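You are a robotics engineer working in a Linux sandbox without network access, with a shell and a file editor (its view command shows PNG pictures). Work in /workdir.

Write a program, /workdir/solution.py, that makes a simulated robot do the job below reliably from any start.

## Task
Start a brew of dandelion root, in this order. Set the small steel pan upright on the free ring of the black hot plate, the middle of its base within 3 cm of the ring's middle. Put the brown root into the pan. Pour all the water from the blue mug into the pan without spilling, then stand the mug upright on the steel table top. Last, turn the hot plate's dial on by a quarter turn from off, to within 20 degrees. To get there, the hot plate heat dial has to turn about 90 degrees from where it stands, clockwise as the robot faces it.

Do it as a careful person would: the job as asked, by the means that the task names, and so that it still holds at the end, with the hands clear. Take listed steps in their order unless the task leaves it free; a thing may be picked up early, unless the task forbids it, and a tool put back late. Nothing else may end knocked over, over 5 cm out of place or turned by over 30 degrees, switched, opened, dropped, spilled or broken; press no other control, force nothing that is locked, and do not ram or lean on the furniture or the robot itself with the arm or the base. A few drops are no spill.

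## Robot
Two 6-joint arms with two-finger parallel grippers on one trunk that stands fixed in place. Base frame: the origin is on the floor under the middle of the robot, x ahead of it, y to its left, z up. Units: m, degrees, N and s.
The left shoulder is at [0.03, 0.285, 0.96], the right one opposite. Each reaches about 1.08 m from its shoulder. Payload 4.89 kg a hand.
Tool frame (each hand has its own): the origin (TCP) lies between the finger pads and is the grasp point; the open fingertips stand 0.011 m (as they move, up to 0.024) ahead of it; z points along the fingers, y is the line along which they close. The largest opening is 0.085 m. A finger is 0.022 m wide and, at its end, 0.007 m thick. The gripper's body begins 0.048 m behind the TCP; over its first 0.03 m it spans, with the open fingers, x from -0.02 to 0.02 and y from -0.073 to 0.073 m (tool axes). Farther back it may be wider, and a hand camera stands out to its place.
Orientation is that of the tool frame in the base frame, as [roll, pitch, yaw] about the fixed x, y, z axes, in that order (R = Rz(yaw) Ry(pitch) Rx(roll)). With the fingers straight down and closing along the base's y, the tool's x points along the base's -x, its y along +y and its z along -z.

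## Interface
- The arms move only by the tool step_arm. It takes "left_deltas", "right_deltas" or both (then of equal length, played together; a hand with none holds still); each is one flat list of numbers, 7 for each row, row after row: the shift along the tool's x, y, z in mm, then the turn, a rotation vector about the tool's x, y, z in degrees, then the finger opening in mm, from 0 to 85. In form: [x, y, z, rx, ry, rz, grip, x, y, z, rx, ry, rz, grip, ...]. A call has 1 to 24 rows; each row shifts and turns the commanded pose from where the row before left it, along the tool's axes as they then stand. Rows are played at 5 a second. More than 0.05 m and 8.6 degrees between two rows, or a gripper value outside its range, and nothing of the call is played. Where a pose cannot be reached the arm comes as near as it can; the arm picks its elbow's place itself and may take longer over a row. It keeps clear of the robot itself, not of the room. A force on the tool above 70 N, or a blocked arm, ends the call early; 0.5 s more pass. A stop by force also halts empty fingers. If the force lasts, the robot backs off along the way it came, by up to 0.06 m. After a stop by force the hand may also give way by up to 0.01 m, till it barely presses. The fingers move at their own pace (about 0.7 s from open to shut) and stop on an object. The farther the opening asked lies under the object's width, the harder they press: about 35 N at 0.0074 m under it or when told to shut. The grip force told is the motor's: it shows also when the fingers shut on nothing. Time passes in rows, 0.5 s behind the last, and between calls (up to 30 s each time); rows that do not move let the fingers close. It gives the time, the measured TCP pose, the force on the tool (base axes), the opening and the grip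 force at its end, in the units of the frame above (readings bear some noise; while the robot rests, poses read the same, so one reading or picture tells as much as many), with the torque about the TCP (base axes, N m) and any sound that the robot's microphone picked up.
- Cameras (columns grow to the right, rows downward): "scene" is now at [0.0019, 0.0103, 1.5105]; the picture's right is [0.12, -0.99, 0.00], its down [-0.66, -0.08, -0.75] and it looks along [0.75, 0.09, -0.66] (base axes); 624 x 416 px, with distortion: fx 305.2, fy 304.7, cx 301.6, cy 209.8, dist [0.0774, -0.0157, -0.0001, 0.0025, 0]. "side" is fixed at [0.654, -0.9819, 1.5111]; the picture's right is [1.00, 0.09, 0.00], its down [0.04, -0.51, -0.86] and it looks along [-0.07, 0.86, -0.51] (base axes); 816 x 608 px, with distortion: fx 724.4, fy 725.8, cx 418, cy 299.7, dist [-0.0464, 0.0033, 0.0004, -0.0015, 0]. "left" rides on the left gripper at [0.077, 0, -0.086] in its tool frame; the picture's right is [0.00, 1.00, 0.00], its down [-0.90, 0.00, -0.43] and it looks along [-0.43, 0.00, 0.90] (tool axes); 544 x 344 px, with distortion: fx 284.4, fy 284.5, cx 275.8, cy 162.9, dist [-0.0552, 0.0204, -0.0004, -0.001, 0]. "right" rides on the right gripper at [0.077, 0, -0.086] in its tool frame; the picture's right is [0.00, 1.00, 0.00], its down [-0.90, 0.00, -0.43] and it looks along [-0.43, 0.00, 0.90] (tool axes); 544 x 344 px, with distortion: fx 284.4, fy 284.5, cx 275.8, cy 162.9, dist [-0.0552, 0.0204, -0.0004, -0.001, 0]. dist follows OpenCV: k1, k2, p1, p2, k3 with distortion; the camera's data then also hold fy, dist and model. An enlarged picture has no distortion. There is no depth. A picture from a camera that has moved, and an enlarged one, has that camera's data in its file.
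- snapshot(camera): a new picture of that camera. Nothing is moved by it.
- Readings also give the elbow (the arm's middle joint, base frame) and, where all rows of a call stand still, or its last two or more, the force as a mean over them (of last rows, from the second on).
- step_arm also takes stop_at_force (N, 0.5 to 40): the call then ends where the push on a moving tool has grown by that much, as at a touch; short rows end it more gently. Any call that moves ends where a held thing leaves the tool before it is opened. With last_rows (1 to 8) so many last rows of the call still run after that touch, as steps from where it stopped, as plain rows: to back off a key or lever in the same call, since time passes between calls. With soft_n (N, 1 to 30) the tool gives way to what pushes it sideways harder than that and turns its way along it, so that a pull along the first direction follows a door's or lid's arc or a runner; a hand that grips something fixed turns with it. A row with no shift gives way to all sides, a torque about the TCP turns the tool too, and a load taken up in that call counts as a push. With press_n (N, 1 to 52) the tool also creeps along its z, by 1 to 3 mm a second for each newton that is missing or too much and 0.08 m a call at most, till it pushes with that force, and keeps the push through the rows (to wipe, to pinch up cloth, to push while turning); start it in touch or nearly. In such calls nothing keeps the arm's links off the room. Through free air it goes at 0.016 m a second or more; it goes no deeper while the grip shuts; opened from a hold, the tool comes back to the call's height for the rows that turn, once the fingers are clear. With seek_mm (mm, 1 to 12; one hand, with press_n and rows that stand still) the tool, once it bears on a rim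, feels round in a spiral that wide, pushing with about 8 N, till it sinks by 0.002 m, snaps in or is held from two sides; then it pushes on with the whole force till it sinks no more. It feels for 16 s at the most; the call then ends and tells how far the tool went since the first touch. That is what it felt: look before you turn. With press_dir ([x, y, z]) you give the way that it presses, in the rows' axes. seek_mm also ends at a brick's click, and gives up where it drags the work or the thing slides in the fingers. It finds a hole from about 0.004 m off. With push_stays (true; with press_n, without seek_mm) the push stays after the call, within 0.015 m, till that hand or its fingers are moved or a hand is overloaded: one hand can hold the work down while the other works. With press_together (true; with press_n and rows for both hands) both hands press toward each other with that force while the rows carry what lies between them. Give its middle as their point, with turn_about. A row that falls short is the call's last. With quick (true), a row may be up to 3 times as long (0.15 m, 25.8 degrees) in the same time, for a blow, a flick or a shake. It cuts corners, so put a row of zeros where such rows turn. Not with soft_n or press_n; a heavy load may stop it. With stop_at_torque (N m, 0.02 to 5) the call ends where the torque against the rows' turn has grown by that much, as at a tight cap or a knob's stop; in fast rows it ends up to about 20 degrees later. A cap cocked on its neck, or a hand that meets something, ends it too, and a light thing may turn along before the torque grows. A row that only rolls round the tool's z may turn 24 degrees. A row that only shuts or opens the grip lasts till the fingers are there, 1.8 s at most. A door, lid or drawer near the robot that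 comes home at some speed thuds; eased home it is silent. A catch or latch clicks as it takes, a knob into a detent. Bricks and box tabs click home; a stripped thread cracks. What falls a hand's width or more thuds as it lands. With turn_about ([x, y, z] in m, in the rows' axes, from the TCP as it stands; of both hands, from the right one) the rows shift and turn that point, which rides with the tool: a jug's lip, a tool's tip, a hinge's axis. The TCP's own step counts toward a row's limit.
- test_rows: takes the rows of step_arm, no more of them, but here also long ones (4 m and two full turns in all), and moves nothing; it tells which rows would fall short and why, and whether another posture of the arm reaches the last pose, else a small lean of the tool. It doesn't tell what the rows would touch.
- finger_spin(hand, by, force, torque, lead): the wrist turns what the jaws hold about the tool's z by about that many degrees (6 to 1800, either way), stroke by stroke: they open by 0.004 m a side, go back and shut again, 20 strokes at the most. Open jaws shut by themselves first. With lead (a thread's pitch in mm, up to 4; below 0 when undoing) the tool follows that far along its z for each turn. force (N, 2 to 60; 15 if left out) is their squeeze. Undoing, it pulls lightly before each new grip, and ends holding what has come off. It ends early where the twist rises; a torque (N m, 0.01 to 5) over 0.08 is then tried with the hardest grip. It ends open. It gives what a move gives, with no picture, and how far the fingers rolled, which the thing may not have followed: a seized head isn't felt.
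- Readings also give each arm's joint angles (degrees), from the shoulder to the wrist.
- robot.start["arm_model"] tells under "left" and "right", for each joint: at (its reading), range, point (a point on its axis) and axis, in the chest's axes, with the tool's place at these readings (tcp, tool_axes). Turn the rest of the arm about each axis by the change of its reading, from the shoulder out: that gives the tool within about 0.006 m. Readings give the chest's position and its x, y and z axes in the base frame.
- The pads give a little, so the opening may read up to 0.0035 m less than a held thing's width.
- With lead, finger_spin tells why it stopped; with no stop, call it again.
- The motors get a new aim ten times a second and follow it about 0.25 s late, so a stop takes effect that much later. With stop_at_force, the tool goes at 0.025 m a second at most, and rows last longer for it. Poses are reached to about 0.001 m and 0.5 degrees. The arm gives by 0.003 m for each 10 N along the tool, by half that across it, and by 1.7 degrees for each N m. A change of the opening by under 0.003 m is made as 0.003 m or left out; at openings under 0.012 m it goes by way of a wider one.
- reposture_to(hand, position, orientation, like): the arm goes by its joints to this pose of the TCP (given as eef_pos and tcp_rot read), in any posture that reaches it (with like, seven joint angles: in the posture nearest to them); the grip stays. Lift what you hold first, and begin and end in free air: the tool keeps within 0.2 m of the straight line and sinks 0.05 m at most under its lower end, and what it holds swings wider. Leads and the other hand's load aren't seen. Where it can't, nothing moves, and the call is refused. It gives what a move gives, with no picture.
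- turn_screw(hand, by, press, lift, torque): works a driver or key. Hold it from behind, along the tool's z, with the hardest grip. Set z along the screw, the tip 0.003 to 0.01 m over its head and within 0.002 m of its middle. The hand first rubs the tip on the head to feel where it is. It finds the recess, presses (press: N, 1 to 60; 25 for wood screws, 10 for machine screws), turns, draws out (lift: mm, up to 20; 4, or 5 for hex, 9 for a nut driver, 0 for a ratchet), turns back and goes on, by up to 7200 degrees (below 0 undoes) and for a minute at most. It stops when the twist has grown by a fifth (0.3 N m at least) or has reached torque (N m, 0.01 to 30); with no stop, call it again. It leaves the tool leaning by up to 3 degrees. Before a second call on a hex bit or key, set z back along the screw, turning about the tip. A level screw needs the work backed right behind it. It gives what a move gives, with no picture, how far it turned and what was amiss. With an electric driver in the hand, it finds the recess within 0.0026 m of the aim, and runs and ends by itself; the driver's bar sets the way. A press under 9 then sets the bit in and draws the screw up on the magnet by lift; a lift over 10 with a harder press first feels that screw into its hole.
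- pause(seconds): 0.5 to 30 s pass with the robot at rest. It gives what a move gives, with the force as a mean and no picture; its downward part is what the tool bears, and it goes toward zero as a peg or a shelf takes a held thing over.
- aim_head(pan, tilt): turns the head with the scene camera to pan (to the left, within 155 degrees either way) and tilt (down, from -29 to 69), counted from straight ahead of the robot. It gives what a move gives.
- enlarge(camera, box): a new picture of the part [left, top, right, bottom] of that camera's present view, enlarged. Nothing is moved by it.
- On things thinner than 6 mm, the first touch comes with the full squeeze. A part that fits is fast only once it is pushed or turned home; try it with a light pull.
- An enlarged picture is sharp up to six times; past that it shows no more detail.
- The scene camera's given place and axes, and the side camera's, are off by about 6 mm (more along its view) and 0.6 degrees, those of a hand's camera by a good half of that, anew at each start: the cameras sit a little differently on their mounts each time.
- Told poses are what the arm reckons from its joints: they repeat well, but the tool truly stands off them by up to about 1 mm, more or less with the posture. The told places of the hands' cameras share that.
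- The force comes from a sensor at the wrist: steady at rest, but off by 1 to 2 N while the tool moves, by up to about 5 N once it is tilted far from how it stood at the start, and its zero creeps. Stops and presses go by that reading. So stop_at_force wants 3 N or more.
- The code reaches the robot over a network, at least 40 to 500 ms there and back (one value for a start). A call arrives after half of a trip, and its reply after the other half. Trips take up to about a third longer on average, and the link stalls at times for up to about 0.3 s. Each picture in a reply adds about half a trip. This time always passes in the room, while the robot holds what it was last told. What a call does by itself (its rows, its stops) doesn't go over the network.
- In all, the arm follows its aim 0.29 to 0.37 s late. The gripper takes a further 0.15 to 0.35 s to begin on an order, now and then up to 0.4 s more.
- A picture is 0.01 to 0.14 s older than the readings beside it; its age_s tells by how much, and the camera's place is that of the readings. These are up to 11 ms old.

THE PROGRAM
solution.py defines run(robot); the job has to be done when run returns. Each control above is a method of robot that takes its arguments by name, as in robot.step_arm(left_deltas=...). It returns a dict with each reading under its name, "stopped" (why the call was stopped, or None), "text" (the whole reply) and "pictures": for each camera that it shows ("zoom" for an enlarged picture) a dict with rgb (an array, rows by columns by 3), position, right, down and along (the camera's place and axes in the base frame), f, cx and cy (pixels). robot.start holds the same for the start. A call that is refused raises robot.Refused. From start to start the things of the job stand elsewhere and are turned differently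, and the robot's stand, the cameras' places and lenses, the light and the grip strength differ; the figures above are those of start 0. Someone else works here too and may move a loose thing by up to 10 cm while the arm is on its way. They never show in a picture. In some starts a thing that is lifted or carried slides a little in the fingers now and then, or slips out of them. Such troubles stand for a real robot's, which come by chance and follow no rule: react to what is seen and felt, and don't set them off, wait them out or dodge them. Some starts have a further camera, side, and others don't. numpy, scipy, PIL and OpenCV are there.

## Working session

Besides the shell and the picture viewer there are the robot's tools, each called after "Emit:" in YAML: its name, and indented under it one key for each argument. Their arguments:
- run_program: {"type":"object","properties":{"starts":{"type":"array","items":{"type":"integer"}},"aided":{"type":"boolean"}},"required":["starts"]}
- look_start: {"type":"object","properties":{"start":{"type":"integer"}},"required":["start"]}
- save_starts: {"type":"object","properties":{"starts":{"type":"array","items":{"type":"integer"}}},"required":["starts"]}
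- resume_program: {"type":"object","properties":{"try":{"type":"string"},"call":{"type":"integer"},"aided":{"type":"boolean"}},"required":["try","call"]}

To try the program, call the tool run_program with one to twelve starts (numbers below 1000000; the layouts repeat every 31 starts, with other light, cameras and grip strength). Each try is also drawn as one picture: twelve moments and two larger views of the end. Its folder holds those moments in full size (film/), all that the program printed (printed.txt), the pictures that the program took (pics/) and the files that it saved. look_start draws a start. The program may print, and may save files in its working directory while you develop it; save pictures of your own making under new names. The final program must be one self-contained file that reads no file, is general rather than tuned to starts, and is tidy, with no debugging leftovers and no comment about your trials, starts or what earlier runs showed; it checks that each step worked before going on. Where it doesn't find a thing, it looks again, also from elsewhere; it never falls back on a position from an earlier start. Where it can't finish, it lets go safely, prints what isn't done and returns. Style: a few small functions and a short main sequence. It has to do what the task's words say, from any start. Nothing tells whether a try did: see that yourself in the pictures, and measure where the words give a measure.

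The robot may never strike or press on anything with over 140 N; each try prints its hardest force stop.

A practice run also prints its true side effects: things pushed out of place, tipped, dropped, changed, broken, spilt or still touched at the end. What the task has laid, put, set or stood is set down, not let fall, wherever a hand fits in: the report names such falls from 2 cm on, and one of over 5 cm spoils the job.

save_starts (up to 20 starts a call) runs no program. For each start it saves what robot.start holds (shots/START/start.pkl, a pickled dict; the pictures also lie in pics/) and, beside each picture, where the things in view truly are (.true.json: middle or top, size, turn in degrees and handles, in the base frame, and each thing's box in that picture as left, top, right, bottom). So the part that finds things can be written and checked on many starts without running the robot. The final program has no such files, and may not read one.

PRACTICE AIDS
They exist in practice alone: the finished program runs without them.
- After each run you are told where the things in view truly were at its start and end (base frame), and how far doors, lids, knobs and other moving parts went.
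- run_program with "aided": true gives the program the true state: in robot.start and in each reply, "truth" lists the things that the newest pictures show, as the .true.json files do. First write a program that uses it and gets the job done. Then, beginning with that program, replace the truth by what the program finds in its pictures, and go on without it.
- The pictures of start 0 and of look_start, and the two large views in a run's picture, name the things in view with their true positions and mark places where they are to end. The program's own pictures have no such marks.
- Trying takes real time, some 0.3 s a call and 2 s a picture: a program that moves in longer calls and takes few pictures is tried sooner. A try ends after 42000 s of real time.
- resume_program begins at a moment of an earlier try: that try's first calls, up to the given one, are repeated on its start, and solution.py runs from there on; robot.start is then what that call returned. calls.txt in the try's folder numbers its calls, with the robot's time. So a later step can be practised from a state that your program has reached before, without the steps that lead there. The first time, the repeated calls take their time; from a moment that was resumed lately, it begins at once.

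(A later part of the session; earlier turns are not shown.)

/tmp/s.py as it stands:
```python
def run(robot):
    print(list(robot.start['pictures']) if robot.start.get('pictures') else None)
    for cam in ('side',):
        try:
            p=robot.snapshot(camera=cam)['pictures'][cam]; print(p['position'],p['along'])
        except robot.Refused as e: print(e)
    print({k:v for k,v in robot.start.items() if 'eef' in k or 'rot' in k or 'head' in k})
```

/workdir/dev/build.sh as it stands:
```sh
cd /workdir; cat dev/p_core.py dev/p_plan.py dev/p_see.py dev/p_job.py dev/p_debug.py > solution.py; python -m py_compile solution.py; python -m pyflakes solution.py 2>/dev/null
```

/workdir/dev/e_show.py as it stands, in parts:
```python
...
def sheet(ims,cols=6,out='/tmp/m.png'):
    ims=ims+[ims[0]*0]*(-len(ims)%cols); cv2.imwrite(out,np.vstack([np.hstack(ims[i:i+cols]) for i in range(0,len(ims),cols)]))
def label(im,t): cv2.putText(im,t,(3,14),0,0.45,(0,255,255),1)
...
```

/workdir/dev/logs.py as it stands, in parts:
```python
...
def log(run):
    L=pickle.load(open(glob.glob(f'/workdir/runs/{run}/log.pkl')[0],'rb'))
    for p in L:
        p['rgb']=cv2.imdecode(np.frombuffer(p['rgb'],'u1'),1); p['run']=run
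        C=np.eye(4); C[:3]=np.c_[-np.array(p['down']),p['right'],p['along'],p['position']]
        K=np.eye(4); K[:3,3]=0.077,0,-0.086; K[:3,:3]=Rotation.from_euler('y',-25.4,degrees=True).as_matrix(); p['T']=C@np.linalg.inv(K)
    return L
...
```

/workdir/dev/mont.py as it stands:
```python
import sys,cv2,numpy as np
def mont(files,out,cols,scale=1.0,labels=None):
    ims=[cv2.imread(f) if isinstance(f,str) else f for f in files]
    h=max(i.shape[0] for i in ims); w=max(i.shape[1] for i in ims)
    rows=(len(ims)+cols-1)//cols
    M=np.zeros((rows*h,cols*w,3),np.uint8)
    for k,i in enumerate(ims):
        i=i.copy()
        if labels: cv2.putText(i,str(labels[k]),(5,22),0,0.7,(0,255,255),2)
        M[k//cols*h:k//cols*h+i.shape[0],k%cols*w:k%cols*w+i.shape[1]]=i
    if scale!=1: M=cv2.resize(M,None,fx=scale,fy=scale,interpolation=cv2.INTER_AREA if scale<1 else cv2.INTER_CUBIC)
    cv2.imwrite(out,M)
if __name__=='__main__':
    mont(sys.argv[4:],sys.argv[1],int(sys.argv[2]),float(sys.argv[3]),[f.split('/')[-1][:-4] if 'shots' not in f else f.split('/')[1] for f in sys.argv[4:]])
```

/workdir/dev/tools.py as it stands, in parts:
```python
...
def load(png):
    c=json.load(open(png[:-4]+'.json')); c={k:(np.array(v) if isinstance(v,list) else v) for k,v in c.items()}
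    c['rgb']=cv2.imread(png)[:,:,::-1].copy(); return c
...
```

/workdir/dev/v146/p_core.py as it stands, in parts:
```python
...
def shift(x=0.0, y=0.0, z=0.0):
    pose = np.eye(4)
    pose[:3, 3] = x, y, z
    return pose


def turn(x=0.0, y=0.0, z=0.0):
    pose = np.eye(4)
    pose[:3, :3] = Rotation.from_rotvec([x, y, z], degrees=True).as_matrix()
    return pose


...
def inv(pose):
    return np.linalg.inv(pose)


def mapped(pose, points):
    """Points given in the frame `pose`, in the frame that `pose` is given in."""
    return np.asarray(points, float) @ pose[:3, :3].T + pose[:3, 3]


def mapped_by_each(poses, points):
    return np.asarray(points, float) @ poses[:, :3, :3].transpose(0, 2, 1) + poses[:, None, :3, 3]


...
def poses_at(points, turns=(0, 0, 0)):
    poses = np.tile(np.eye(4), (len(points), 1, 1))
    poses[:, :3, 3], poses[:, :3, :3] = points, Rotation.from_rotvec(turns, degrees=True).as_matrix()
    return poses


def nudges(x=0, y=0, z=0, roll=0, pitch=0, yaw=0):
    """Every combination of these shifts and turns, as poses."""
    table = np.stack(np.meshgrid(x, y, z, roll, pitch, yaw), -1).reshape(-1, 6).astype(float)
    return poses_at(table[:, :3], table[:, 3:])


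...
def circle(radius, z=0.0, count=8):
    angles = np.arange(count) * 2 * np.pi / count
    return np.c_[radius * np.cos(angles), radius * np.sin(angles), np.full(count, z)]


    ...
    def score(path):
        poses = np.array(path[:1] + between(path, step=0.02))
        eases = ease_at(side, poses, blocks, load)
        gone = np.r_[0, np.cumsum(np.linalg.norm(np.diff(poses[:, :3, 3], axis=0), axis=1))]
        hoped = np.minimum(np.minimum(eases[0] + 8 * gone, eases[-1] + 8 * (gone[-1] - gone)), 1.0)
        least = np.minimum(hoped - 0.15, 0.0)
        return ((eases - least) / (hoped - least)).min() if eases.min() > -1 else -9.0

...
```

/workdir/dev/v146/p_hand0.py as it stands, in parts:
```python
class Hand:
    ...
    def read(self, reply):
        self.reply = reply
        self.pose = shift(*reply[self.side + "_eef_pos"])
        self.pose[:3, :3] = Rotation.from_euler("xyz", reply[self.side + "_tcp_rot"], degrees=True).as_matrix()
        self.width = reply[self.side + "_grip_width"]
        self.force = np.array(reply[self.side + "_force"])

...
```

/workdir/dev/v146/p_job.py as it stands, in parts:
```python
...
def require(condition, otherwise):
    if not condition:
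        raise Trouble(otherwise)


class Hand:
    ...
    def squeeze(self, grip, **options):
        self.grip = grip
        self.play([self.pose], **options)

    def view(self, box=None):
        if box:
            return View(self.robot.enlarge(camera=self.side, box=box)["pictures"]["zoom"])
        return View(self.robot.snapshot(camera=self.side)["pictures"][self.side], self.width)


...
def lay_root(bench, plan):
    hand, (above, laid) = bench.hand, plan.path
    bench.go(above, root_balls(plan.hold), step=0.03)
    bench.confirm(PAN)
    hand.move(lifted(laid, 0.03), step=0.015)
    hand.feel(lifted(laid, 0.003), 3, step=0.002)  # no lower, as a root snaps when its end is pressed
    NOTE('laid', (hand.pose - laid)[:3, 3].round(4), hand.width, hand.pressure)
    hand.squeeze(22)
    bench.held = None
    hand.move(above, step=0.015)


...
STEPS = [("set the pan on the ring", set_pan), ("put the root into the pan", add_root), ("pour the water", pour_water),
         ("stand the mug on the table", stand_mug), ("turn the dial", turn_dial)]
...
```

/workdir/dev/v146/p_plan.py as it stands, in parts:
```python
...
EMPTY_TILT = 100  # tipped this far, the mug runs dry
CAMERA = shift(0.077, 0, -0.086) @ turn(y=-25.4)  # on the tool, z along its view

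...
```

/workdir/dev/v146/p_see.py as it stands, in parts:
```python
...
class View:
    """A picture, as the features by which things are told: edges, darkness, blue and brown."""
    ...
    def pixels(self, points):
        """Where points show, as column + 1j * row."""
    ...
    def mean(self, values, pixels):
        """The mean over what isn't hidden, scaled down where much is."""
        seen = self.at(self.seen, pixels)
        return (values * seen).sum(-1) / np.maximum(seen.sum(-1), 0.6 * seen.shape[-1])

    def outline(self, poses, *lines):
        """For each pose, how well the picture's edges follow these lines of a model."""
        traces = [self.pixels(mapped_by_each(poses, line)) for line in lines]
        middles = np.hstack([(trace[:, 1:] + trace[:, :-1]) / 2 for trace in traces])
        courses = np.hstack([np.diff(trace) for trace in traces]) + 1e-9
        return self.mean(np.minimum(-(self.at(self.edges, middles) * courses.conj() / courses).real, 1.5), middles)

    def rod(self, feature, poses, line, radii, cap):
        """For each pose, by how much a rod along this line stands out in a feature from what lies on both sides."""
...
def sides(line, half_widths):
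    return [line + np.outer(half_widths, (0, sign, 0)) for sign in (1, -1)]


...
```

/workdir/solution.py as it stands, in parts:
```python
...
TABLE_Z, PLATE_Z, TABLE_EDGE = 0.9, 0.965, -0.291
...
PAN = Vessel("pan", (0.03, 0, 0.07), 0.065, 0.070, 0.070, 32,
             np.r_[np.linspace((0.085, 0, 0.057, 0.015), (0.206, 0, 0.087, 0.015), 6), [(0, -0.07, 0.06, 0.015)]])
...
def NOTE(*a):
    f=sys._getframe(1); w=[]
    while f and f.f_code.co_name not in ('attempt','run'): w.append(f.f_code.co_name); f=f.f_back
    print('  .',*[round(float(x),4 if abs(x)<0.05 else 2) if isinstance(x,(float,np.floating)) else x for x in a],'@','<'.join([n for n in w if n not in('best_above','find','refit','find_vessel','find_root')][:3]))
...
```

```bash
cd /workdir; python - <<'EOF'
import glob,re,pickle,os
n=0
for f in sorted(glob.glob('runs/*/debug.txt'),key=lambda p:int(p.split('/')[1].split('_')[0])):
    L=open(f).read().split('\n')
    k=[i for i,l in enumerate(L) if 'root grip' in l]
    for i in k:
        seg=[]
        for l in L[i+1:i+14]:
            if 'laid' in l: seg.append(l.strip()[:40]); break
            m=re.search(r'dandelion root \((.*?)\) at (.*)',l)
            if m: seg.append(tuple(float(x) for x in m.group(1).split(','))[2::2])
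        t=[s for s in seg if isinstance(s,tuple)]
        if not t: continue
        n+=1
        if t[0][1]>5 or abs(t[-1][1]-33)>5 and len(t)>1: print(f.split('/')[1],seg)
print(n)
print(len(glob.glob('runs/*/log.pkl')))
EOF
cat dev/e_held.py | head -40; cat dev/logs.py
```

```text
026_start49 [(0.908, 0.0), (0.908, 10.0), (0.935, 13.0), (1.097, 39.0)]
026_start49 [(0.935, 13.0), (1.097, 39.0), (1.042, 39.0), (1.006, 77.0), '. laid [ 0.0006  0.0006 -0.0007] 0.0061 ']
062_start70 [(0.937, 11.0), (1.101, 37.0), (1.045, 37.0), (1.009, 36.0), '. laid [ 0.0007  0.0003 -0.0043] 0.0092 ']
079_start98 [(0.938, 3.0), (1.099, 32.0), (1.14, 3.0), (0.938, 3.0), (0.908, 3.0), (0.908, 0.0)]
079_start91 [(0.939, 1.0), (1.311, 34.0), (1.098, 34.0), (1.044, 34.0), (1.009, 27.0), '. laid [-0.0007 -0.0001 -0.0103] 0.012 1']
094_start104 [(0.938, 0.0), (1.095, 34.0), (1.112, 1.0), (0.936, 2.0), (0.908, 0.0)]
112_start105 [(0.937, 6.0), (1.097, 39.0), (1.042, 40.0), (1.014, 40.0), '. laid [ 0.0005 -0.0003  0.0026] 0.0071 ']
112_start114 [(0.937, 1.0), (1.098, 40.0), (1.044, 39.0), (1.01, 61.0), '. laid [-0.0001  0.0005  0.0003] 0.0059 ']
112_start118 [(0.941, 20.0), (1.102, 59.0), (1.045, 60.0), (1.031, 58.0), '. laid [0.0008 0.     0.0154] 0.01 17.8 ']
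121_start134 [(0.938, 9.0), (1.101, 34.0), (1.047, 35.0), (1.013, 34.0), '. laid [-0.0003 -0.0004 -0.0033] 0.0109 ']
129_start118 [(0.941, 22.0), (1.098, 34.0), (1.101, 59.0), (1.047, 59.0), (1.031, 57.0), '. laid [ 0.0001 -0.0003  0.0145] 0.01 17']
147_start242 [(0.948, 27.0), (1.116, 18.0), (1.112, 2.0), (1.058, 1.0), (1.044, 1.0), '. laid [ 0.0002 -0.0003  0.017 ] 0.0112 ']
127
155
from e_show import *
import e_base
from e_base import _seen
S=[0]
def N(*a): S[0]=a[1]
e_base.NOTE=N
ims=[]
for r in runs(*sys.argv[1:]):
    L=log(r); line=r; hold=None
    for i,p in enumerate(L):
        w=p['where']; t=_seen(p,'enamel mug')
        old=w.startswith('picture'); 
        if ('pinch<pour' in w or 'pinch<move_vessel<pour' in w) and 'confirm' not in w and not (old and 'pinch' in L[i-1]['where']):
            v=View(p,p.get('width') or 0.012); P0=refit(v,MUG,tpose('mug',p),x=0.006,y=0.006,z=0.006)
            if P0 is None: hold=None; continue
            hold=inv(P0)@p['T']; line+=' | %.2f'%S[0]
        elif not (hold is not None and ('check_mug' in w or w=='picture<pour_water')): continue
        v=View(p,p.get('width') or 0.012); t0=time.time(); E=p['T']@inv(hold); P=find_held_mug(v,E,p['T'])
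        if P is None: line+='  NONE %.2f'%S[0]; P=E
        else: line+='  %.2f %.0f/%s d%.0f,%.0f'%(S[0],np.degrees(np.arccos(P[2,2])),t and round(t.get('tilt',0)),np.linalg.norm((P-E)@(0,0,.08,1))*1000,np.degrees(np.arccos(P[:3,2]@E[:3,2])))
        if gap(P,E)[0]>0.012 or S[0]<0.7:
            im=bgr(p); draw(im,v,P,*silhouette(v,MUG,P)); label(im,'%s %d %.2f'%(r,p['call'],S[0])); ims.append(im[:,100:])
    print(line)
print(time.time()-t0)
if ims: sheet(ims[:12],4)
import sys,pickle,glob; sys.path.insert(0,'/workdir/dev')
import numpy as np,cv2
from scipy.spatial.transform import Rotation
from mont import mont
def log(run):
    L=pickle.load(open(glob.glob(f'/workdir/runs/{run}/log.pkl')[0],'rb'))
    for p in L:
        p['rgb']=cv2.imdecode(np.frombuffer(p['rgb'],'u1'),1); p['run']=run
        C=np.eye(4); C[:3]=np.c_[-np.array(p['down']),p['right'],p['along'],p['position']]
        K=np.eye(4); K[:3,3]=0.077,0,-0.086; K[:3,:3]=Rotation.from_euler('y',-25.4,degrees=True).as_matrix(); p['T']=C@np.linalg.inv(K)
    return L
def bgr(p): return np.ascontiguousarray(p['rgb'][:,:,::-1])
```

```bash
cd /workdir; cat dev/e_base.py | head -40; cat dev/e_show.py; python - <<'EOF'
import sys; sys.path.insert(0,'/workdir/dev')
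from logs import *
import os
out=[]
for f in sorted(glob.glob('/workdir/runs/*/log.pkl')):
    r=f.split('/')[-2]
    if int(r[:3])<100: continue
    try: L=log(r)
    except Exception as e: continue
    for i,p in enumerate(L):
        if 'confirm' in p['where'] and ('lay_root' in p['where'] or p['where'].endswith('confirm<add_root')) and p.get('width') and p['width']<0.015:
            t=[t for t in p.get('truth',[]) if t['name']=='dandelion root']
            prev=L[i-1]; t0=[t for t in prev.get('truth',[]) if t['name']=='dandelion root']
            p['prevT']=prev['T']; p['prevtruth']=t0
            nxt=L[i+1:i+3]
            out.append(dict(p,root=t[0] if t else None,after=[q for q in nxt if 'root_is_in_pan' in q['where']]))
print(len(out),sum(p['root'] is not None for p in out)); print(out[-1]['root'],out[-1]['where'])
pickle.dump(out,open('/workdir/dev/held_root.pkl','wb'))
EOF
```

```text
import sys,time,os,glob; sys.path.insert(0,'/workdir/dev')
exec(''.join(open('/workdir/dev/%s.py'%p).read() for p in('p_core','p_plan','p_see')))
from logs import log,bgr
import pickle
def NOTE(*a): pass
def heading(p): return bearing(p[:3,0])
def _seen(picture, name): return next((t for t in picture['truth'] if t['name'] == name), None)
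NAMES = {'pan': 'milk pan', 'mug': 'enamel mug', 'root': 'dandelion root'}
def tpose(name,p):
    t=_seen(p,NAMES[name])
    if not t: return None
    dx, dy = {'pan': (-0.075, 0.003), 'mug': (-0.016, 0), 'root': (0, 0)}[name]
    z = t['foot_top_z'][0] + (0.007 if name == 'root' else 0)
    return shift(*t['centre'][:2], z) @ turn(z=t['yaw']) @ shift(dx, dy)
def tplate(L):
    for p in L:
      for t in p['truth']:
        if t['name'] == 'hot plate heat dial':
            return shift(*t['centre'][:2]) @ turn(z=round(np.degrees(np.arctan2(-t['axis'][1], -t['axis'][0])))) @ shift(0.196, 0.08)
def runs(*pats):
    return [os.path.basename(r) for pat in pats for r in sorted(glob.glob('/workdir/runs/'+pat)) if os.path.exists(r+'/log.pkl')]
def err(a,b):
    d=inv(b)@a; return '(%4.1f %4.1f %4.1f)'%(d[0,3]*1000,d[1,3]*1000,heading(d))
def draw(im,view,pose,*lines,col=(0,255,0),k=1):
    for l in lines:
        for q in view.pixels(carry(pose,l)): cv2.circle(im,(int((q.real+.5)*k),int((q.imag+.5)*k)),1,col,-1)
from e_base import *
from e_base import _seen
def crop(p,v,centre,rad,size=310):
    c=v.pixels(centre); h=rad*v.scale(centre); k=size/(2*h)
    M=np.array([[k,0,size/2-k*c.real],[0,k,size/2-k*c.imag]])
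    im=cv2.warpAffine(bgr(p),M,(size,size),flags=cv2.INTER_CUBIC)
    def dr(pose,*lines,col=(0,255,0)):
        for l in lines:
            for q in v.pixels(carry(pose,l)): cv2.circle(im,(int(round(k*q.real+M[0,2])),int(round(k*q.imag+M[1,2]))),1,col,-1)
    return im,dr
def sheet(ims,cols=6,out='/tmp/m.png'):
    ims=ims+[ims[0]*0]*(-len(ims)%cols); cv2.imwrite(out,np.vstack([np.hstack(ims[i:i+cols]) for i in range(0,len(ims),cols)]))
def label(im,t): cv2.putText(im,t,(3,14),0,0.45,(0,255,255),1)
if __name__=='__main__':
  R=pickle.load(open('/tmp/R.pkl','rb')); ims=[]
  for n,ves,rad in (('pan',PAN,0.16),('mug',MUG,0.085)):
    G=[r for r in R if r[3]==n and r[4] and r[8]<0.012]
    G=sorted(G,key=lambda r:r[6])
    for r in G[:3]+[G[10],G[25],G[-5]]:
        p=log(r[0])[r[1]]; v=View(p); t=tpose(n,p); P=t@r[10]
        im,dr=crop(p,v,carry(t,(0.07*(n=='pan'),0,0.06)),rad); H=(PAN_HANDLE if n=='pan' else MUG_HANDLE)[0]
        dr(P,RIM_EDGES[n][0],H); dr(t,H,col=(0,0,255)); label(im,'%s %d %.2f %.2f %.2f'%(r[0][4:],r[1],*r[5:8])); ims.append(im)
  sheet(ims)
50 50
{'name': 'dandelion root', 'centre': [0.841, -0.147, 1.112], 'size': [0.135, 0.016, 0.016], 'yaw': 81.0, 'tilt': 2, 'foot_top_z': [1.103, 1.122]} view<confirm<lay_root<add_root
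```

```bash
cd /workdir; cat > dev/e_hr.py <<'EOF'
from e_show import *
D=pickle.load(open('/workdir/dev/held_root.pkl','rb'))
def true_pose(p):
    t=p['root']; g=mapped(p['T'],(0,0,0.0185))
    c=[shift(*t['centre'])@turn(z=t['yaw'])@turn(y=s*t['tilt']) for s in (1,-1)]
    return min(c,key=lambda P:np.linalg.norm(mapped(inv(P),g)[1:]))
def model(bend):
    along=np.linspace(-0.063,0.063,15)
    return np.c_[along,bend*(along-0.015)**2,0*along],0.005+0.043*along
if __name__=='__main__':
    ims=[]
    for p in D:
        P=true_pose(p); l=inv(p['T'])@P
        print(p['run'][4:],l[:3,3].round(3),l[:3,0].round(2),'thick first' if P[2,0]<0 else 'thin first',p['root']['tilt'],end=' | ' if len(ims)%2==0 else '\n')
        v=View(p,p['width']); im=bgr(p)
        for line in sides(*model(0)):
            for q in v.pixels(mapped(P,line)): cv2.circle(im,(int(q.real),int(q.imag)),1,(0,255,0),-1)
        im=im[:,180:370].copy(); label(im,p['run'][9:]); ims.append(im)
    sheet(ims[-21:],7)
EOF
cd dev; python e_hr.py | tail -12
```

```text
start115 [-0.015  0.002  0.017] [0.94 0.01 0.34] thick first 33 | start118 [-0.009  0.     0.014] [0.7  0.04 0.72] thick first 59
start124 [ 0.009 -0.002  0.019] [-0.94 -0.02  0.35] thick first 33 | start134 [ 0.021 -0.002  0.016] [-0.94  0.03  0.34] thick first 33
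start105 [ 0.02  -0.001  0.019] [-1.    0.03  0.01] thin first 33 | start110 [ 0.016 -0.002  0.018] [-1. -0.  0.] thin first 33
start154 [ 0.013 -0.002  0.018] [-1. -0.  0.] thin first 33 | start155 [ 0.01  -0.001  0.019] [-1.   -0.03  0.  ] thin first 33
start156 [-0.015  0.002  0.019] [ 0.98 -0.01  0.19] thin first 32 | start157 [ 0.02  -0.004  0.017] [-1.    0.01  0.  ] thin first 33
start158 [ 0.015 -0.002  0.02 ] [-1. -0.  0.] thin first 33 | start159 [ 0.013 -0.001  0.018] [-1.   -0.02  0.04] thin first 31
start160 [-0.012  0.002  0.018] [1.   0.04 0.01] thin first 32 | start161 [ 0.017 -0.002  0.018] [-1.    0.02  0.02] thin first 32
start162 [-0.019  0.002  0.017] [ 1.   -0.02  0.01] thin first 32 | start163 [ 0.02  -0.003  0.019] [-1.    0.03  0.  ] thin first 33
start215 [ 0.013 -0.003  0.019] [-1.   -0.01 -0.  ] thin first 33 | start215 [ 0.016 -0.001  0.019] [-1.    0.01  0.01] thin first 32
start226 [ 0.011 -0.002  0.018] [-1.   -0.02  0.02] thin first 32 | start226 [ 0.013 -0.003  0.019] [-0.98 -0.01  0.19] thin first 32
start200 [ 0.016 -0.002  0.018] [-1.    0.02  0.02] thin first 32 | start201 [-0.016  0.003  0.018] [ 1.   -0.01  0.  ] thin first 33
start213 [ 0.017 -0.002  0.017] [-1.    0.02  0.01] thin first 33 | start242 [ 0.012 -0.002  0.004] [-0.82  0.02  0.58] thick first 2
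```

View /tmp/m.png

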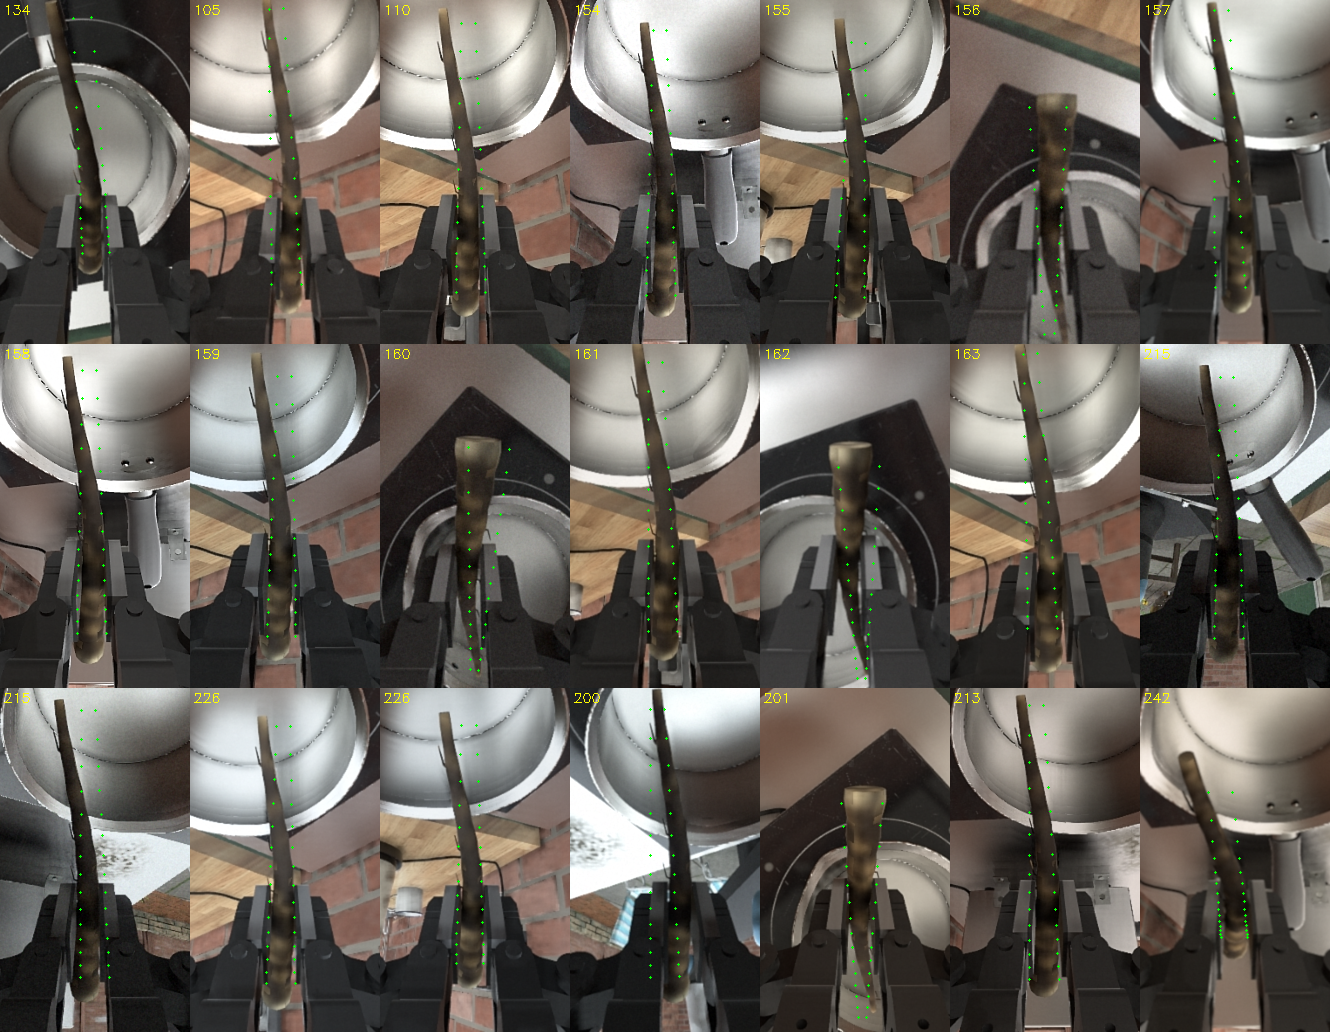

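```bash
cd /workdir/dev; cat > e_hr2.py <<'EOF'
from e_hr import *
def slide(score, pose, grip, spreads):
    random, middle, spread = np.random.default_rng(0), np.zeros(6), np.diag(np.square(spreads))
    for _ in range(14):
        slides = random.multivariate_normal(middle, spread, 1200)
        poses = grip @ poses_at(slides[:, :3], slides[:, 3:]) @ inv(grip) @ pose
        scores = score(poses)
        best = slides[np.argsort(scores)[-60:]]
        middle, spread = best.mean(0), 1.4 * np.cov(best.T)
    return scores.max(), poses[scores.argmax()]
def shape(bend,n=28,L=0.0675):
    along=np.linspace(-L,L,n)
    return np.c_[along,bend*(along-0.015)**2,0*along],0.005+0.043*along
def held(view,root,tool,W):
    def like(poses,bend):
        line,radii=shape(bend); left,right=sides(line,radii)
        ends=[np.linspace(left[k],right[k],5) for k in (0,-1)]
        tips=view.pixels(mapped_by_each(poses,line[[0,-1]])); length=abs(tips[:,0]-tips[:,1])/300
        body=view.outline(poses,left,right)+W[0]*view.rod(view.brown,poses,line,radii,0.25)+W[1]*view.rod(view.dark,poses,line,radii,0.5)
        return (body-W[2])*length**W[4]+W[3]*view.outline(poses,*ends)
    return max([slide(partial(like,bend=b),root,tool@shift(z=0.0185),[0.004,0.001,0.002,1,22,2]) for b in (-1.1,1.1)],key=first)
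if __name__=='__main__':
  V=[View(p,p['width']) for p in D]
  for W in ([0.5,0.5,0,0.3,0],[0.5,0.5,0.2,0.3,1],[0.5,0,0.1,0.5,1],[0,0,0,0.3,1],[1,0.5,0.2,0.5,1]):
    E=[];S=[];t0=time.time()
    for i,(p,v) in enumerate(zip(D,V)):
        P=true_pose(p); G=p['T']@shift(z=0.0185)
        P=shift(*(G[:3,3]-P[:3,0]*0.015-P[:3,3]))@P
        off=(-30,0,30)[i%3]
        s,Q=held(v,G@turn(y=off)@inv(G)@P,p['T'],W)
        a,b=(inv(p['T'])@P)[:3,0],(inv(p['T'])@Q)[:3,0]
        E.append(int(round(np.degrees(np.arcsin(b[2])-np.arcsin(a[2]))))); S.append(s)
    print(W,'rms %.1f'%np.sqrt(np.mean(np.square(E))),'min %.2f'%min(S),'%.1fs'%((time.time()-t0)/50),' '.join(map(str,E)),flush=True)
EOF
python e_hr2.py
```

```text
[0.5, 0.5, 0, 0.3, 0] rms 33.6 min 1.18 0.6s 49 83 23 55 -10 -11 61 51 5 29 -9 -6 -54 4 -17 -71 -61 -5 13 -58 65 -37 11 -12 10 8 -8 38 2 14 -53 -53 -24 -31 -7 -30 -21 -9 -11 -22 -2 -29 -23 -22 -19 -15 -27 -8 -17 -1
[0.5, 0.5, 0.2, 0.3, 1] rms 44.5 min 1.01 0.5s 45 129 46 56 55 38 57 55 59 20 54 54 -43 48 61 -19 -61 41 45 -67 67 -50 -44 -13 -29 51 47 24 -24 -19 -52 -41 -40 -32 -5 -20 -36 61 10 -22 0 -23 -19 -26 -19 -15 -48 -7 -18 -15
[0.5, 0, 0.1, 0.5, 1] rms 39.1 min 1.04 0.6s 43 115 24 40 55 27 51 50 7 27 56 54 -46 52 58 -20 -30 42 16 -73 56 -23 -44 -14 -38 24 28 35 -39 -29 -40 -45 -26 -32 2 -24 -24 -20 27 -23 3 -21 -18 -18 -19 -15 -42 48 -21 -16
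[0, 0, 0, 0.3, 1] rms 40.3 min 0.80 0.6s 37 114 50 41 51 28 48 54 26 27 56 62 -46 52 44 -24 -67 9 29 -45 56 -31 -42 -14 -37 31 28 37 -45 -33 -32 -38 -27 -44 10 -42 -25 -22 10 -23 2 -24 -27 -25 -19 -31 28 47 -44 -16
[1, 0.5, 0.2, 0.5, 1] rms 41.3 min 1.12 0.6s 51 128 41 53 43 29 56 55 52 32 51 57 -47 52 66 -20 -36 50 37 -21 61 -23 -39 -13 -29 44 46 35 -9 -21 -45 -45 -38 -31 -5 -19 -50 -20 11 -22 0 -22 -20 -17 -29 -15 -46 -7 -18 -16
```

```bash
cd /workdir/dev; cat > e_hr3.py <<'EOF'
from e_hr2 import *
GRID=nudges(x=np.arange(-0.009,0.0091,0.0015),y=np.arange(-0.003,0.0031,0.001),z=(-0.003,0,0.003),pitch=np.arange(-45,46,3),yaw=(-2,0,2))
def terms(view,poses,bend):
    line,radii=shape(bend,20); left,right=sides(line,radii)
    ends=[np.linspace(left[k],right[k],4) for k in (0,-1)]
    tips=view.pixels(mapped_by_each(poses,line[[0,-1]])); length=abs(tips[:,0]-tips[:,1])/300
    more=np.r_[line[:1]-np.outer([0.01,0.006,0.003],(1,0,0)),line[-1:]+np.outer([0.003,0.006,0.01],(1,0,0))]
    return np.c_[view.outline(poses,left,right),view.rod(view.brown,poses,line,radii,0.25),view.rod(view.dark,poses,line,radii,0.5),
        view.outline(poses,ends[0]),view.outline(poses,ends[1]),length,
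        view.rod(view.brown,poses,more[:3],radii[0],0.25),view.rod(view.dark,poses,more[:3],radii[0],0.5),
        view.rod(view.brown,poses,more[3:],radii[-1],0.25),view.rod(view.dark,poses,more[3:],radii[-1],0.5),
        view.rod(view.brown,poses,line[:2],radii[:2],0.25),view.rod(view.dark,poses,line[:2],radii[:2],0.5),
        view.rod(view.brown,poses,line[-2:],radii[-2:],0.25),view.rod(view.dark,poses,line[-2:],radii[-2:],0.5)].astype('f4')
if __name__=='__main__':
    out=[]
    for i,p in enumerate(D):
        v=View(p,p['width']); P=true_pose(p); G=p['T']@shift(z=0.0185)
        l=inv(G)@P; sgn=np.sign(l[0,0]); pitch=np.degrees(np.arctan2(-l[2,0]*sgn,abs(l[0,0])))
        base=turn(y=round(pitch))@turn(z=0 if sgn>0 else 180)@turn(x=180)@shift(-0.015)
        poses=G@GRID@base
        pit=np.degrees(np.arctan2(GRID[:,0,2],GRID[:,0,0]))
        out.append((np.concatenate([terms(v,poses,b) for b in (-1.1,1.1)]),np.r_[pit,pit],np.r_[poses,poses].astype('f4')))
    pickle.dump(out,open('/tmp/hr.pkl','wb'))
EOF
time python e_hr3.py; cat > e_hr4.py <<'EOF'
import pickle,numpy as np
O=pickle.load(open('/tmp/hr.pkl','rb'))
def ev(name,f):
    E=[];B=[]
    for F,pit,_ in O:
        k=f(F.T).argmax(); E.append(int(round(pit[k]))); B.append(k>=len(pit)//2)
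    print(name,'rms %.1f'%np.sqrt(np.mean(np.square(E))),sum(B),' '.join(map(str,E)))
ev('o',lambda F:F[0]); ev('b',lambda F:F[1]); ev('d',lambda F:F[2])
ev('obd',lambda F:F[0]+F[1]+F[2])
ev('obd*L',lambda F:(F[0]+F[1]+F[2])*F[5])
ev('obd+ends',lambda F:F[0]+F[1]+F[2]+0.2*(F[3]+F[4]))
ev('obd-more',lambda F:F[0]+F[1]+F[2]-0.3*(F[6]+F[7]+F[8]+F[9])+0.3*(F[10]+F[11]+F[12]+F[13]))
ev('all',lambda F:F[0]+F[1]+F[2]+0.2*(F[3]+F[4])-0.2*(F[6].clip(0)+F[7].clip(0)+F[8].clip(0)+F[9].clip(0))+0.2*(F[10]+F[11]+F[12]+F[13]))
EOF
python e_hr4.py
```

```text
o rms 26.0 1 0 30 -42 18 12 18 33 -39 12 -15 0 15 -33 -9 18 3 -45 -3 24 -42 30 -12 -30 -21 -42 -21 -42 -42 -36 -12 -33 -9 -45 -39 27 -15 -18 0 0 -9 3 15 -33 -6 -36 -27 -33 3 -33 3
b rms 35.9 16 42 -27 -45 -45 -45 -45 -45 -42 -45 -18 -45 -45 36 -45 45 3 39 39 -15 30 -45 -3 42 3 45 -42 -45 -45 39 42 36 42 39 -6 27 3 9 -3 45 39 45 45 9 18 9 36 -42 21 39 24
d rms 34.6 13 24 -6 30 -45 21 -39 30 36 15 15 21 36 42 -33 24 45 30 -3 45 15 33 45 45 45 45 -30 -36 39 45 45 45 30 45 24 33 33 45 24 45 21 30 21 45 33 45 21 15 45 45 24
obd rms 29.7 2 -45 -21 -42 -42 12 -36 -42 -45 -45 -27 -42 -42 -33 -33 18 3 -45 -9 21 -39 -42 -9 9 9 12 -21 -45 -12 15 9 -33 -18 -30 -33 27 -18 -15 9 30 -6 27 18 -45 21 -45 18 -45 21 -30 3
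obd*L rms 32.5 2 -45 -45 -39 -42 -42 -42 -45 -45 -45 -27 -45 -42 -33 -33 -33 3 -39 -45 -39 -39 -45 -36 0 -24 -3 -42 -45 -27 6 3 -33 -18 -30 -33 12 -24 -18 -27 -45 -9 3 0 -21 -15 -36 -27 -45 9 -30 3
obd+ends rms 25.8 3 15 -24 -33 -18 -12 -27 -42 -45 -42 -27 -36 -15 42 -33 21 0 -33 0 18 36 -36 -30 12 6 12 -18 -42 -36 15 9 -39 -33 -30 -27 12 21 -15 -21 30 -6 3 18 -9 12 -27 -12 -45 9 -18 3
obd-more rms 22.8 3 24 -33 12 24 15 18 21 -36 -45 15 -42 18 -15 12 33 -15 -42 -21 21 -45 15 -3 9 3 12 -15 -24 9 12 12 24 -9 -6 -33 27 -12 -18 -24 30 -12 21 15 -9 -6 -30 6 -21 45 -12 0
all rms 25.6 3 15 -42 -36 9 12 -30 -42 -36 -45 -27 -36 15 42 -33 21 -15 -36 0 21 36 15 -6 9 3 12 -18 -24 -36 45 9 -42 -9 -30 -33 24 -9 -24 18 39 -9 21 15 -9 0 -27 15 -15 24 -12 3
real	1m2.431s
user	0m56.437s
sys	0m6.115s
```

```bash
cd /workdir/dev; cat > e_hr5.py <<'EOF'
from e_hr3 import *
O=pickle.load(open('/tmp/hr.pkl','rb')); ims=[]
for i in (29,33,34,38,43,47,49):
    p=D[i]; F,pit,poses=O[i]; v=View(p,p['width']); s=F[:,0]+F[:,1]+F[:,2]+0.2*(F[:,3]+F[:,4])
    im=cv2.resize(bgr(p),None,fx=2,fy=2,interpolation=cv2.INTER_CUBIC); im=np.clip(255*(im/255.)**0.7,0,255).astype('u1')
    for k,col in ((np.where(abs(pit)<1,s,-9).argmax(),(0,255,0)),(s.argmax(),(0,0,255))):
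        for line in sides(*shape(1.1 if k>=len(pit)//2 else -1.1,20)):
            for q in v.pixels(mapped(poses[k],line)): cv2.circle(im,(int(2*q.real+1),int(2*q.imag+1)),2,col,-1)
        print(i,round(pit[k]),F[k,:6].round(2))
    im=im[:,440:640].copy(); label(im,p['run'][9:]); ims.append(im)
sheet(ims,7)
EOF
python e_hr5.py
```

```text
29 0 [ 0.91  0.42  0.53 -0.29  0.74  0.72]
29 9 [ 0.95  0.48  0.66 -0.64  0.42  0.62]
33 0 [0.74 0.3  0.22 0.01 0.46 0.96]
33 -27 [0.91 0.29 0.3  0.08 0.56 0.99]
34 0 [0.68 0.41 0.23 0.   1.16 0.86]
34 12 [0.91 0.41 0.31 0.   0.91 0.77]
38 0 [ 0.71  0.37 -0.15  0.29  1.02  0.79]
38 30 [0.39 0.47 0.53 0.   0.21 0.39]
43 0 [ 0.78  0.48  0.54  0.57 -0.43  0.94]
43 12 [0.71 0.47 0.54 0.69 0.25 0.88]
47 0 [ 0.75  0.42 -0.28  0.    1.11  0.76]
47 9 [0.8  0.35 0.1  0.   1.17 0.69]
49 0 [0.51 0.17 0.41 0.13 1.08 0.61]
49 3 [0.71 0.18 0.41 0.22 0.07 0.58]
```

View /tmp/m.png

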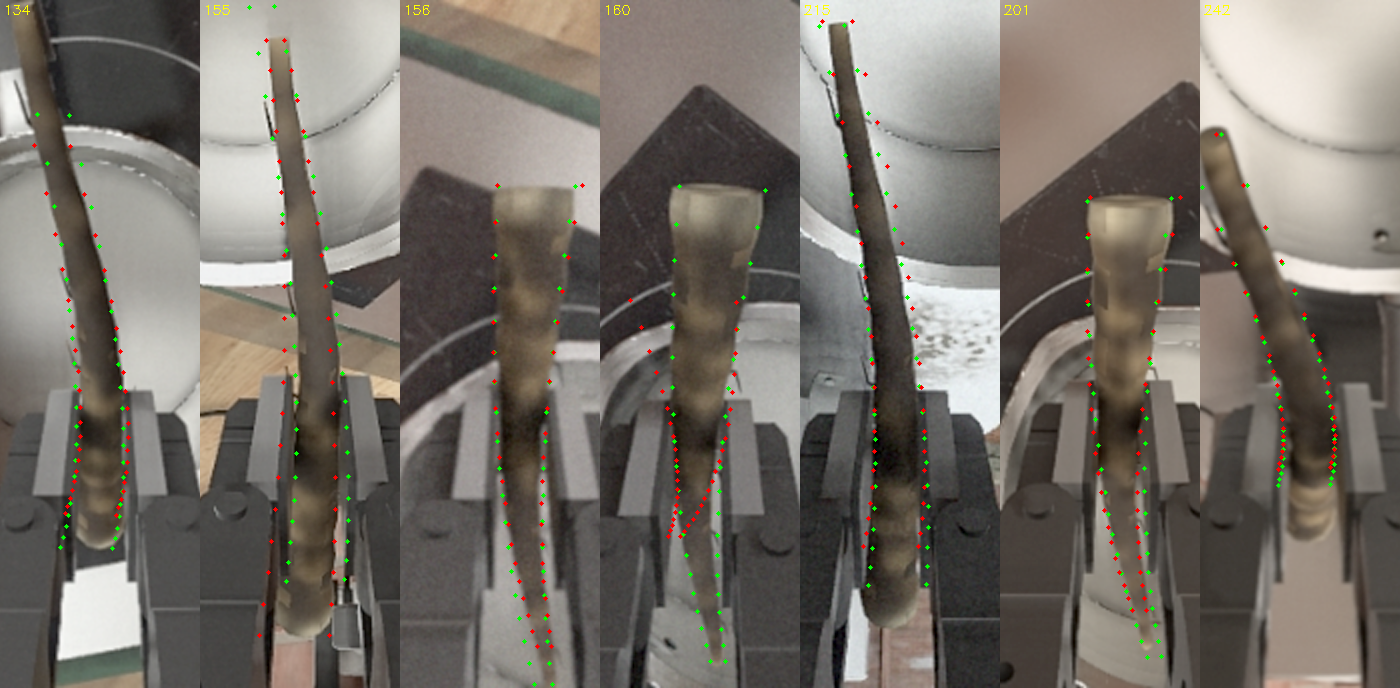

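```bash
cd /workdir; python - <<'EOF'
p='dev/p_job.py'; s=open(p).read()
def rep(a,b):
    global s
    assert s.count(a)==1,a
    s=s.replace(a,b)
rep('''    hand.squeeze(22)
    bench.held = None
''','''    depth = PLATE_Z + PAN.height - mapped(hand.pose, ROOT_SEAT)[2]
    NOTE('depth', depth)
    require(depth > 0.005, "the root has turned in the fingers and would lie across the rim")
    hand.squeeze(22)
    bench.held = None
''')
open(p,'w').write(s)
p='dev/p_plan.py'; s=open(p).read()
rep('''CAMERA = shift''','''ROOT_SEAT = (0, 0, 0.0185)                        # on the tool, where the fingertips hold the root
CAMERA = shift''')
open(p,'w').write(s)
EOF
sh dev/build.sh; cat >> solution.py <<'EOF'

del STEPS[2:]
EOF
```

```text
(no output)
```

Emit:
run_program:
  starts: [242,118]
  aided: true

```text
start 242: the program ran to its end; ended at 416 s after 179 calls; force stops 0; side effects: dandelion root was let fall 3 cm into its place; picture: runs/148_start242/film.png
truly, at the start (base frame, m): milk pan middle [0.651, 0.136, 0.949], turned 180.0 degrees; hot plate top [0.815, -0.15, 0.965], turned -90.0 degrees; dandelion root middle [0.564, -0.183, 0.908], turned -60.0 degrees; pan top [0.726, 0.133, 0.905], turned 180.0 degrees; enamel mug middle [0.607, 0.309, 0.94], turned -45.0 degrees; cooking table top top [0.824, 0.2, 0.9], turned -90.0 degrees; hot plate heat dial middle [0.619, -0.23, 0.937], turned to 210.0 degrees (shut 210.0, open 0.0); mini oven temperature dial middle [0.683, 0.318, 1.092], turned to -0.0 degrees (shut 0.0, open 270.0); mini oven timer dial middle [0.683, 0.318, 0.994], turned to -0.0 degrees (shut 0.0, open 270.0); hot plate middle [0.795, -0.15, 0.932], turned -90.0 degrees
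truly, at the end (base frame, m): milk pan middle [0.776, -0.205, 1.014], turned -122.0 degrees; hot plate top [0.815, -0.15, 0.965], turned -90.0 degrees; dandelion root middle [0.566, -0.176, 0.908], turned -59.0 degrees; pan top [0.818, -0.143, 0.97], turned -122.0 degrees; enamel mug middle [0.607, 0.309, 0.94], turned -45.0 degrees; cooking table top top [0.824, 0.2, 0.9], turned -90.0 degrees; hot plate heat dial middle [0.619, -0.23, 0.937], turned to 209.7 degrees (shut 210.0, open 0.0); hot plate middle [0.795, -0.15, 0.932], turned -90.0 degrees
truly, parts that move: hot plate heat dial turns from 210 (shut) to 0 (open) degrees: 210 at the start, 209.7 to 210 on the way, 209.7 at the end; mini oven temperature dial turns from 0 (shut) to 270 (open) degrees: -0 at the start, -0 to -0 on the way, -0 at the end; mini oven timer dial turns from 0 (shut) to 270 (open) degrees: -0 at the start, -0 to -0 on the way, -0 at the end; mini oven door turns from 0 (shut) to 88 (open) degrees: -0 at the start, -0 to -0 on the way, -0 at the end; kettle lid turns from 0 (shut) to 82 (open) degrees: -0 at the start, -0 to -0 on the way, -0 at the end
   STOP 18 play<move<go<carry<stand<move_vessel<set_pan stopped in row 5 (right hand): the held thing left the tool; the commanded pose is now the measured one
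the arm was stopped: stopped in row 5 (right hand): the held thing left the tool; the commanded pose is now the measured one. I'll try again.
the root has turned in the fingers and would lie across the rim. I'll try again.
the root has turned in the fingers and would lie across the rim. I'll try again.
the root has turned in the fingers and would lie across the rim. I'll try again.
the root has turned in the fingers and would lie across the rim. I'll try again.
Stopping, as that went wrong too often.
Not done: put the root into the pan.

start 118: the program ran to its end; ended at 108 s after 52 calls; force stops 0; side effects: none; picture: runs/148_start118/film.png
truly, at the start (base frame, m): milk pan middle [0.651, 0.136, 0.949], turned 180.0 degrees; hot plate top [0.815, -0.15, 0.965], turned -90.0 degrees; dandelion root middle [0.564, -0.183, 0.908], turned -60.0 degrees; pan top [0.726, 0.133, 0.905], turned 180.0 degrees; enamel mug middle [0.607, 0.309, 0.94], turned -45.0 degrees; hot plate heat dial middle [0.619, -0.23, 0.937], turned to 210.0 degrees (shut 210.0, open 0.0); mini oven temperature dial middle [0.683, 0.318, 1.092], turned to -0.0 degrees (shut 0.0, open 270.0)
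truly, at the end (base frame, m): milk pan middle [0.812, -0.082, 1.014], turned 96.0 degrees; hot plate top [0.815, -0.15, 0.965], turned -90.0 degrees; dandelion root middle [0.841, -0.149, 1.005], turned 95.0 degrees; pan top [0.817, -0.157, 0.97], turned 96.0 degrees; enamel mug middle [0.607, 0.309, 0.94], turned -45.0 degrees; cooking table top top [0.824, 0.2, 0.9], turned -90.0 degrees; hot plate heat dial middle [0.619, -0.23, 0.937], turned to 210.0 degrees (shut 210.0, open 0.0)
truly, parts that move: hot plate heat dial turns from 210 (shut) to 0 (open) degrees: 210 at the start, 210 to 210 on the way, 210 at the end; mini oven temperature dial turns from 0 (shut) to 270 (open) degrees: -0 at the start, -0 to -0 on the way, -0 at the end; mini oven timer dial turns from 0 (shut) to 270 (open) degrees: -0 at the start, -0 to -0 on the way, -0 at the end; mini oven door turns from 0 (shut) to 88 (open) degrees: -0 at the start, -0 to -0 on the way, -0 at the end; kettle lid turns from 0 (shut) to 82 (open) degrees: -0 at the start, -0 to -0 on the way, -0 at the end
```

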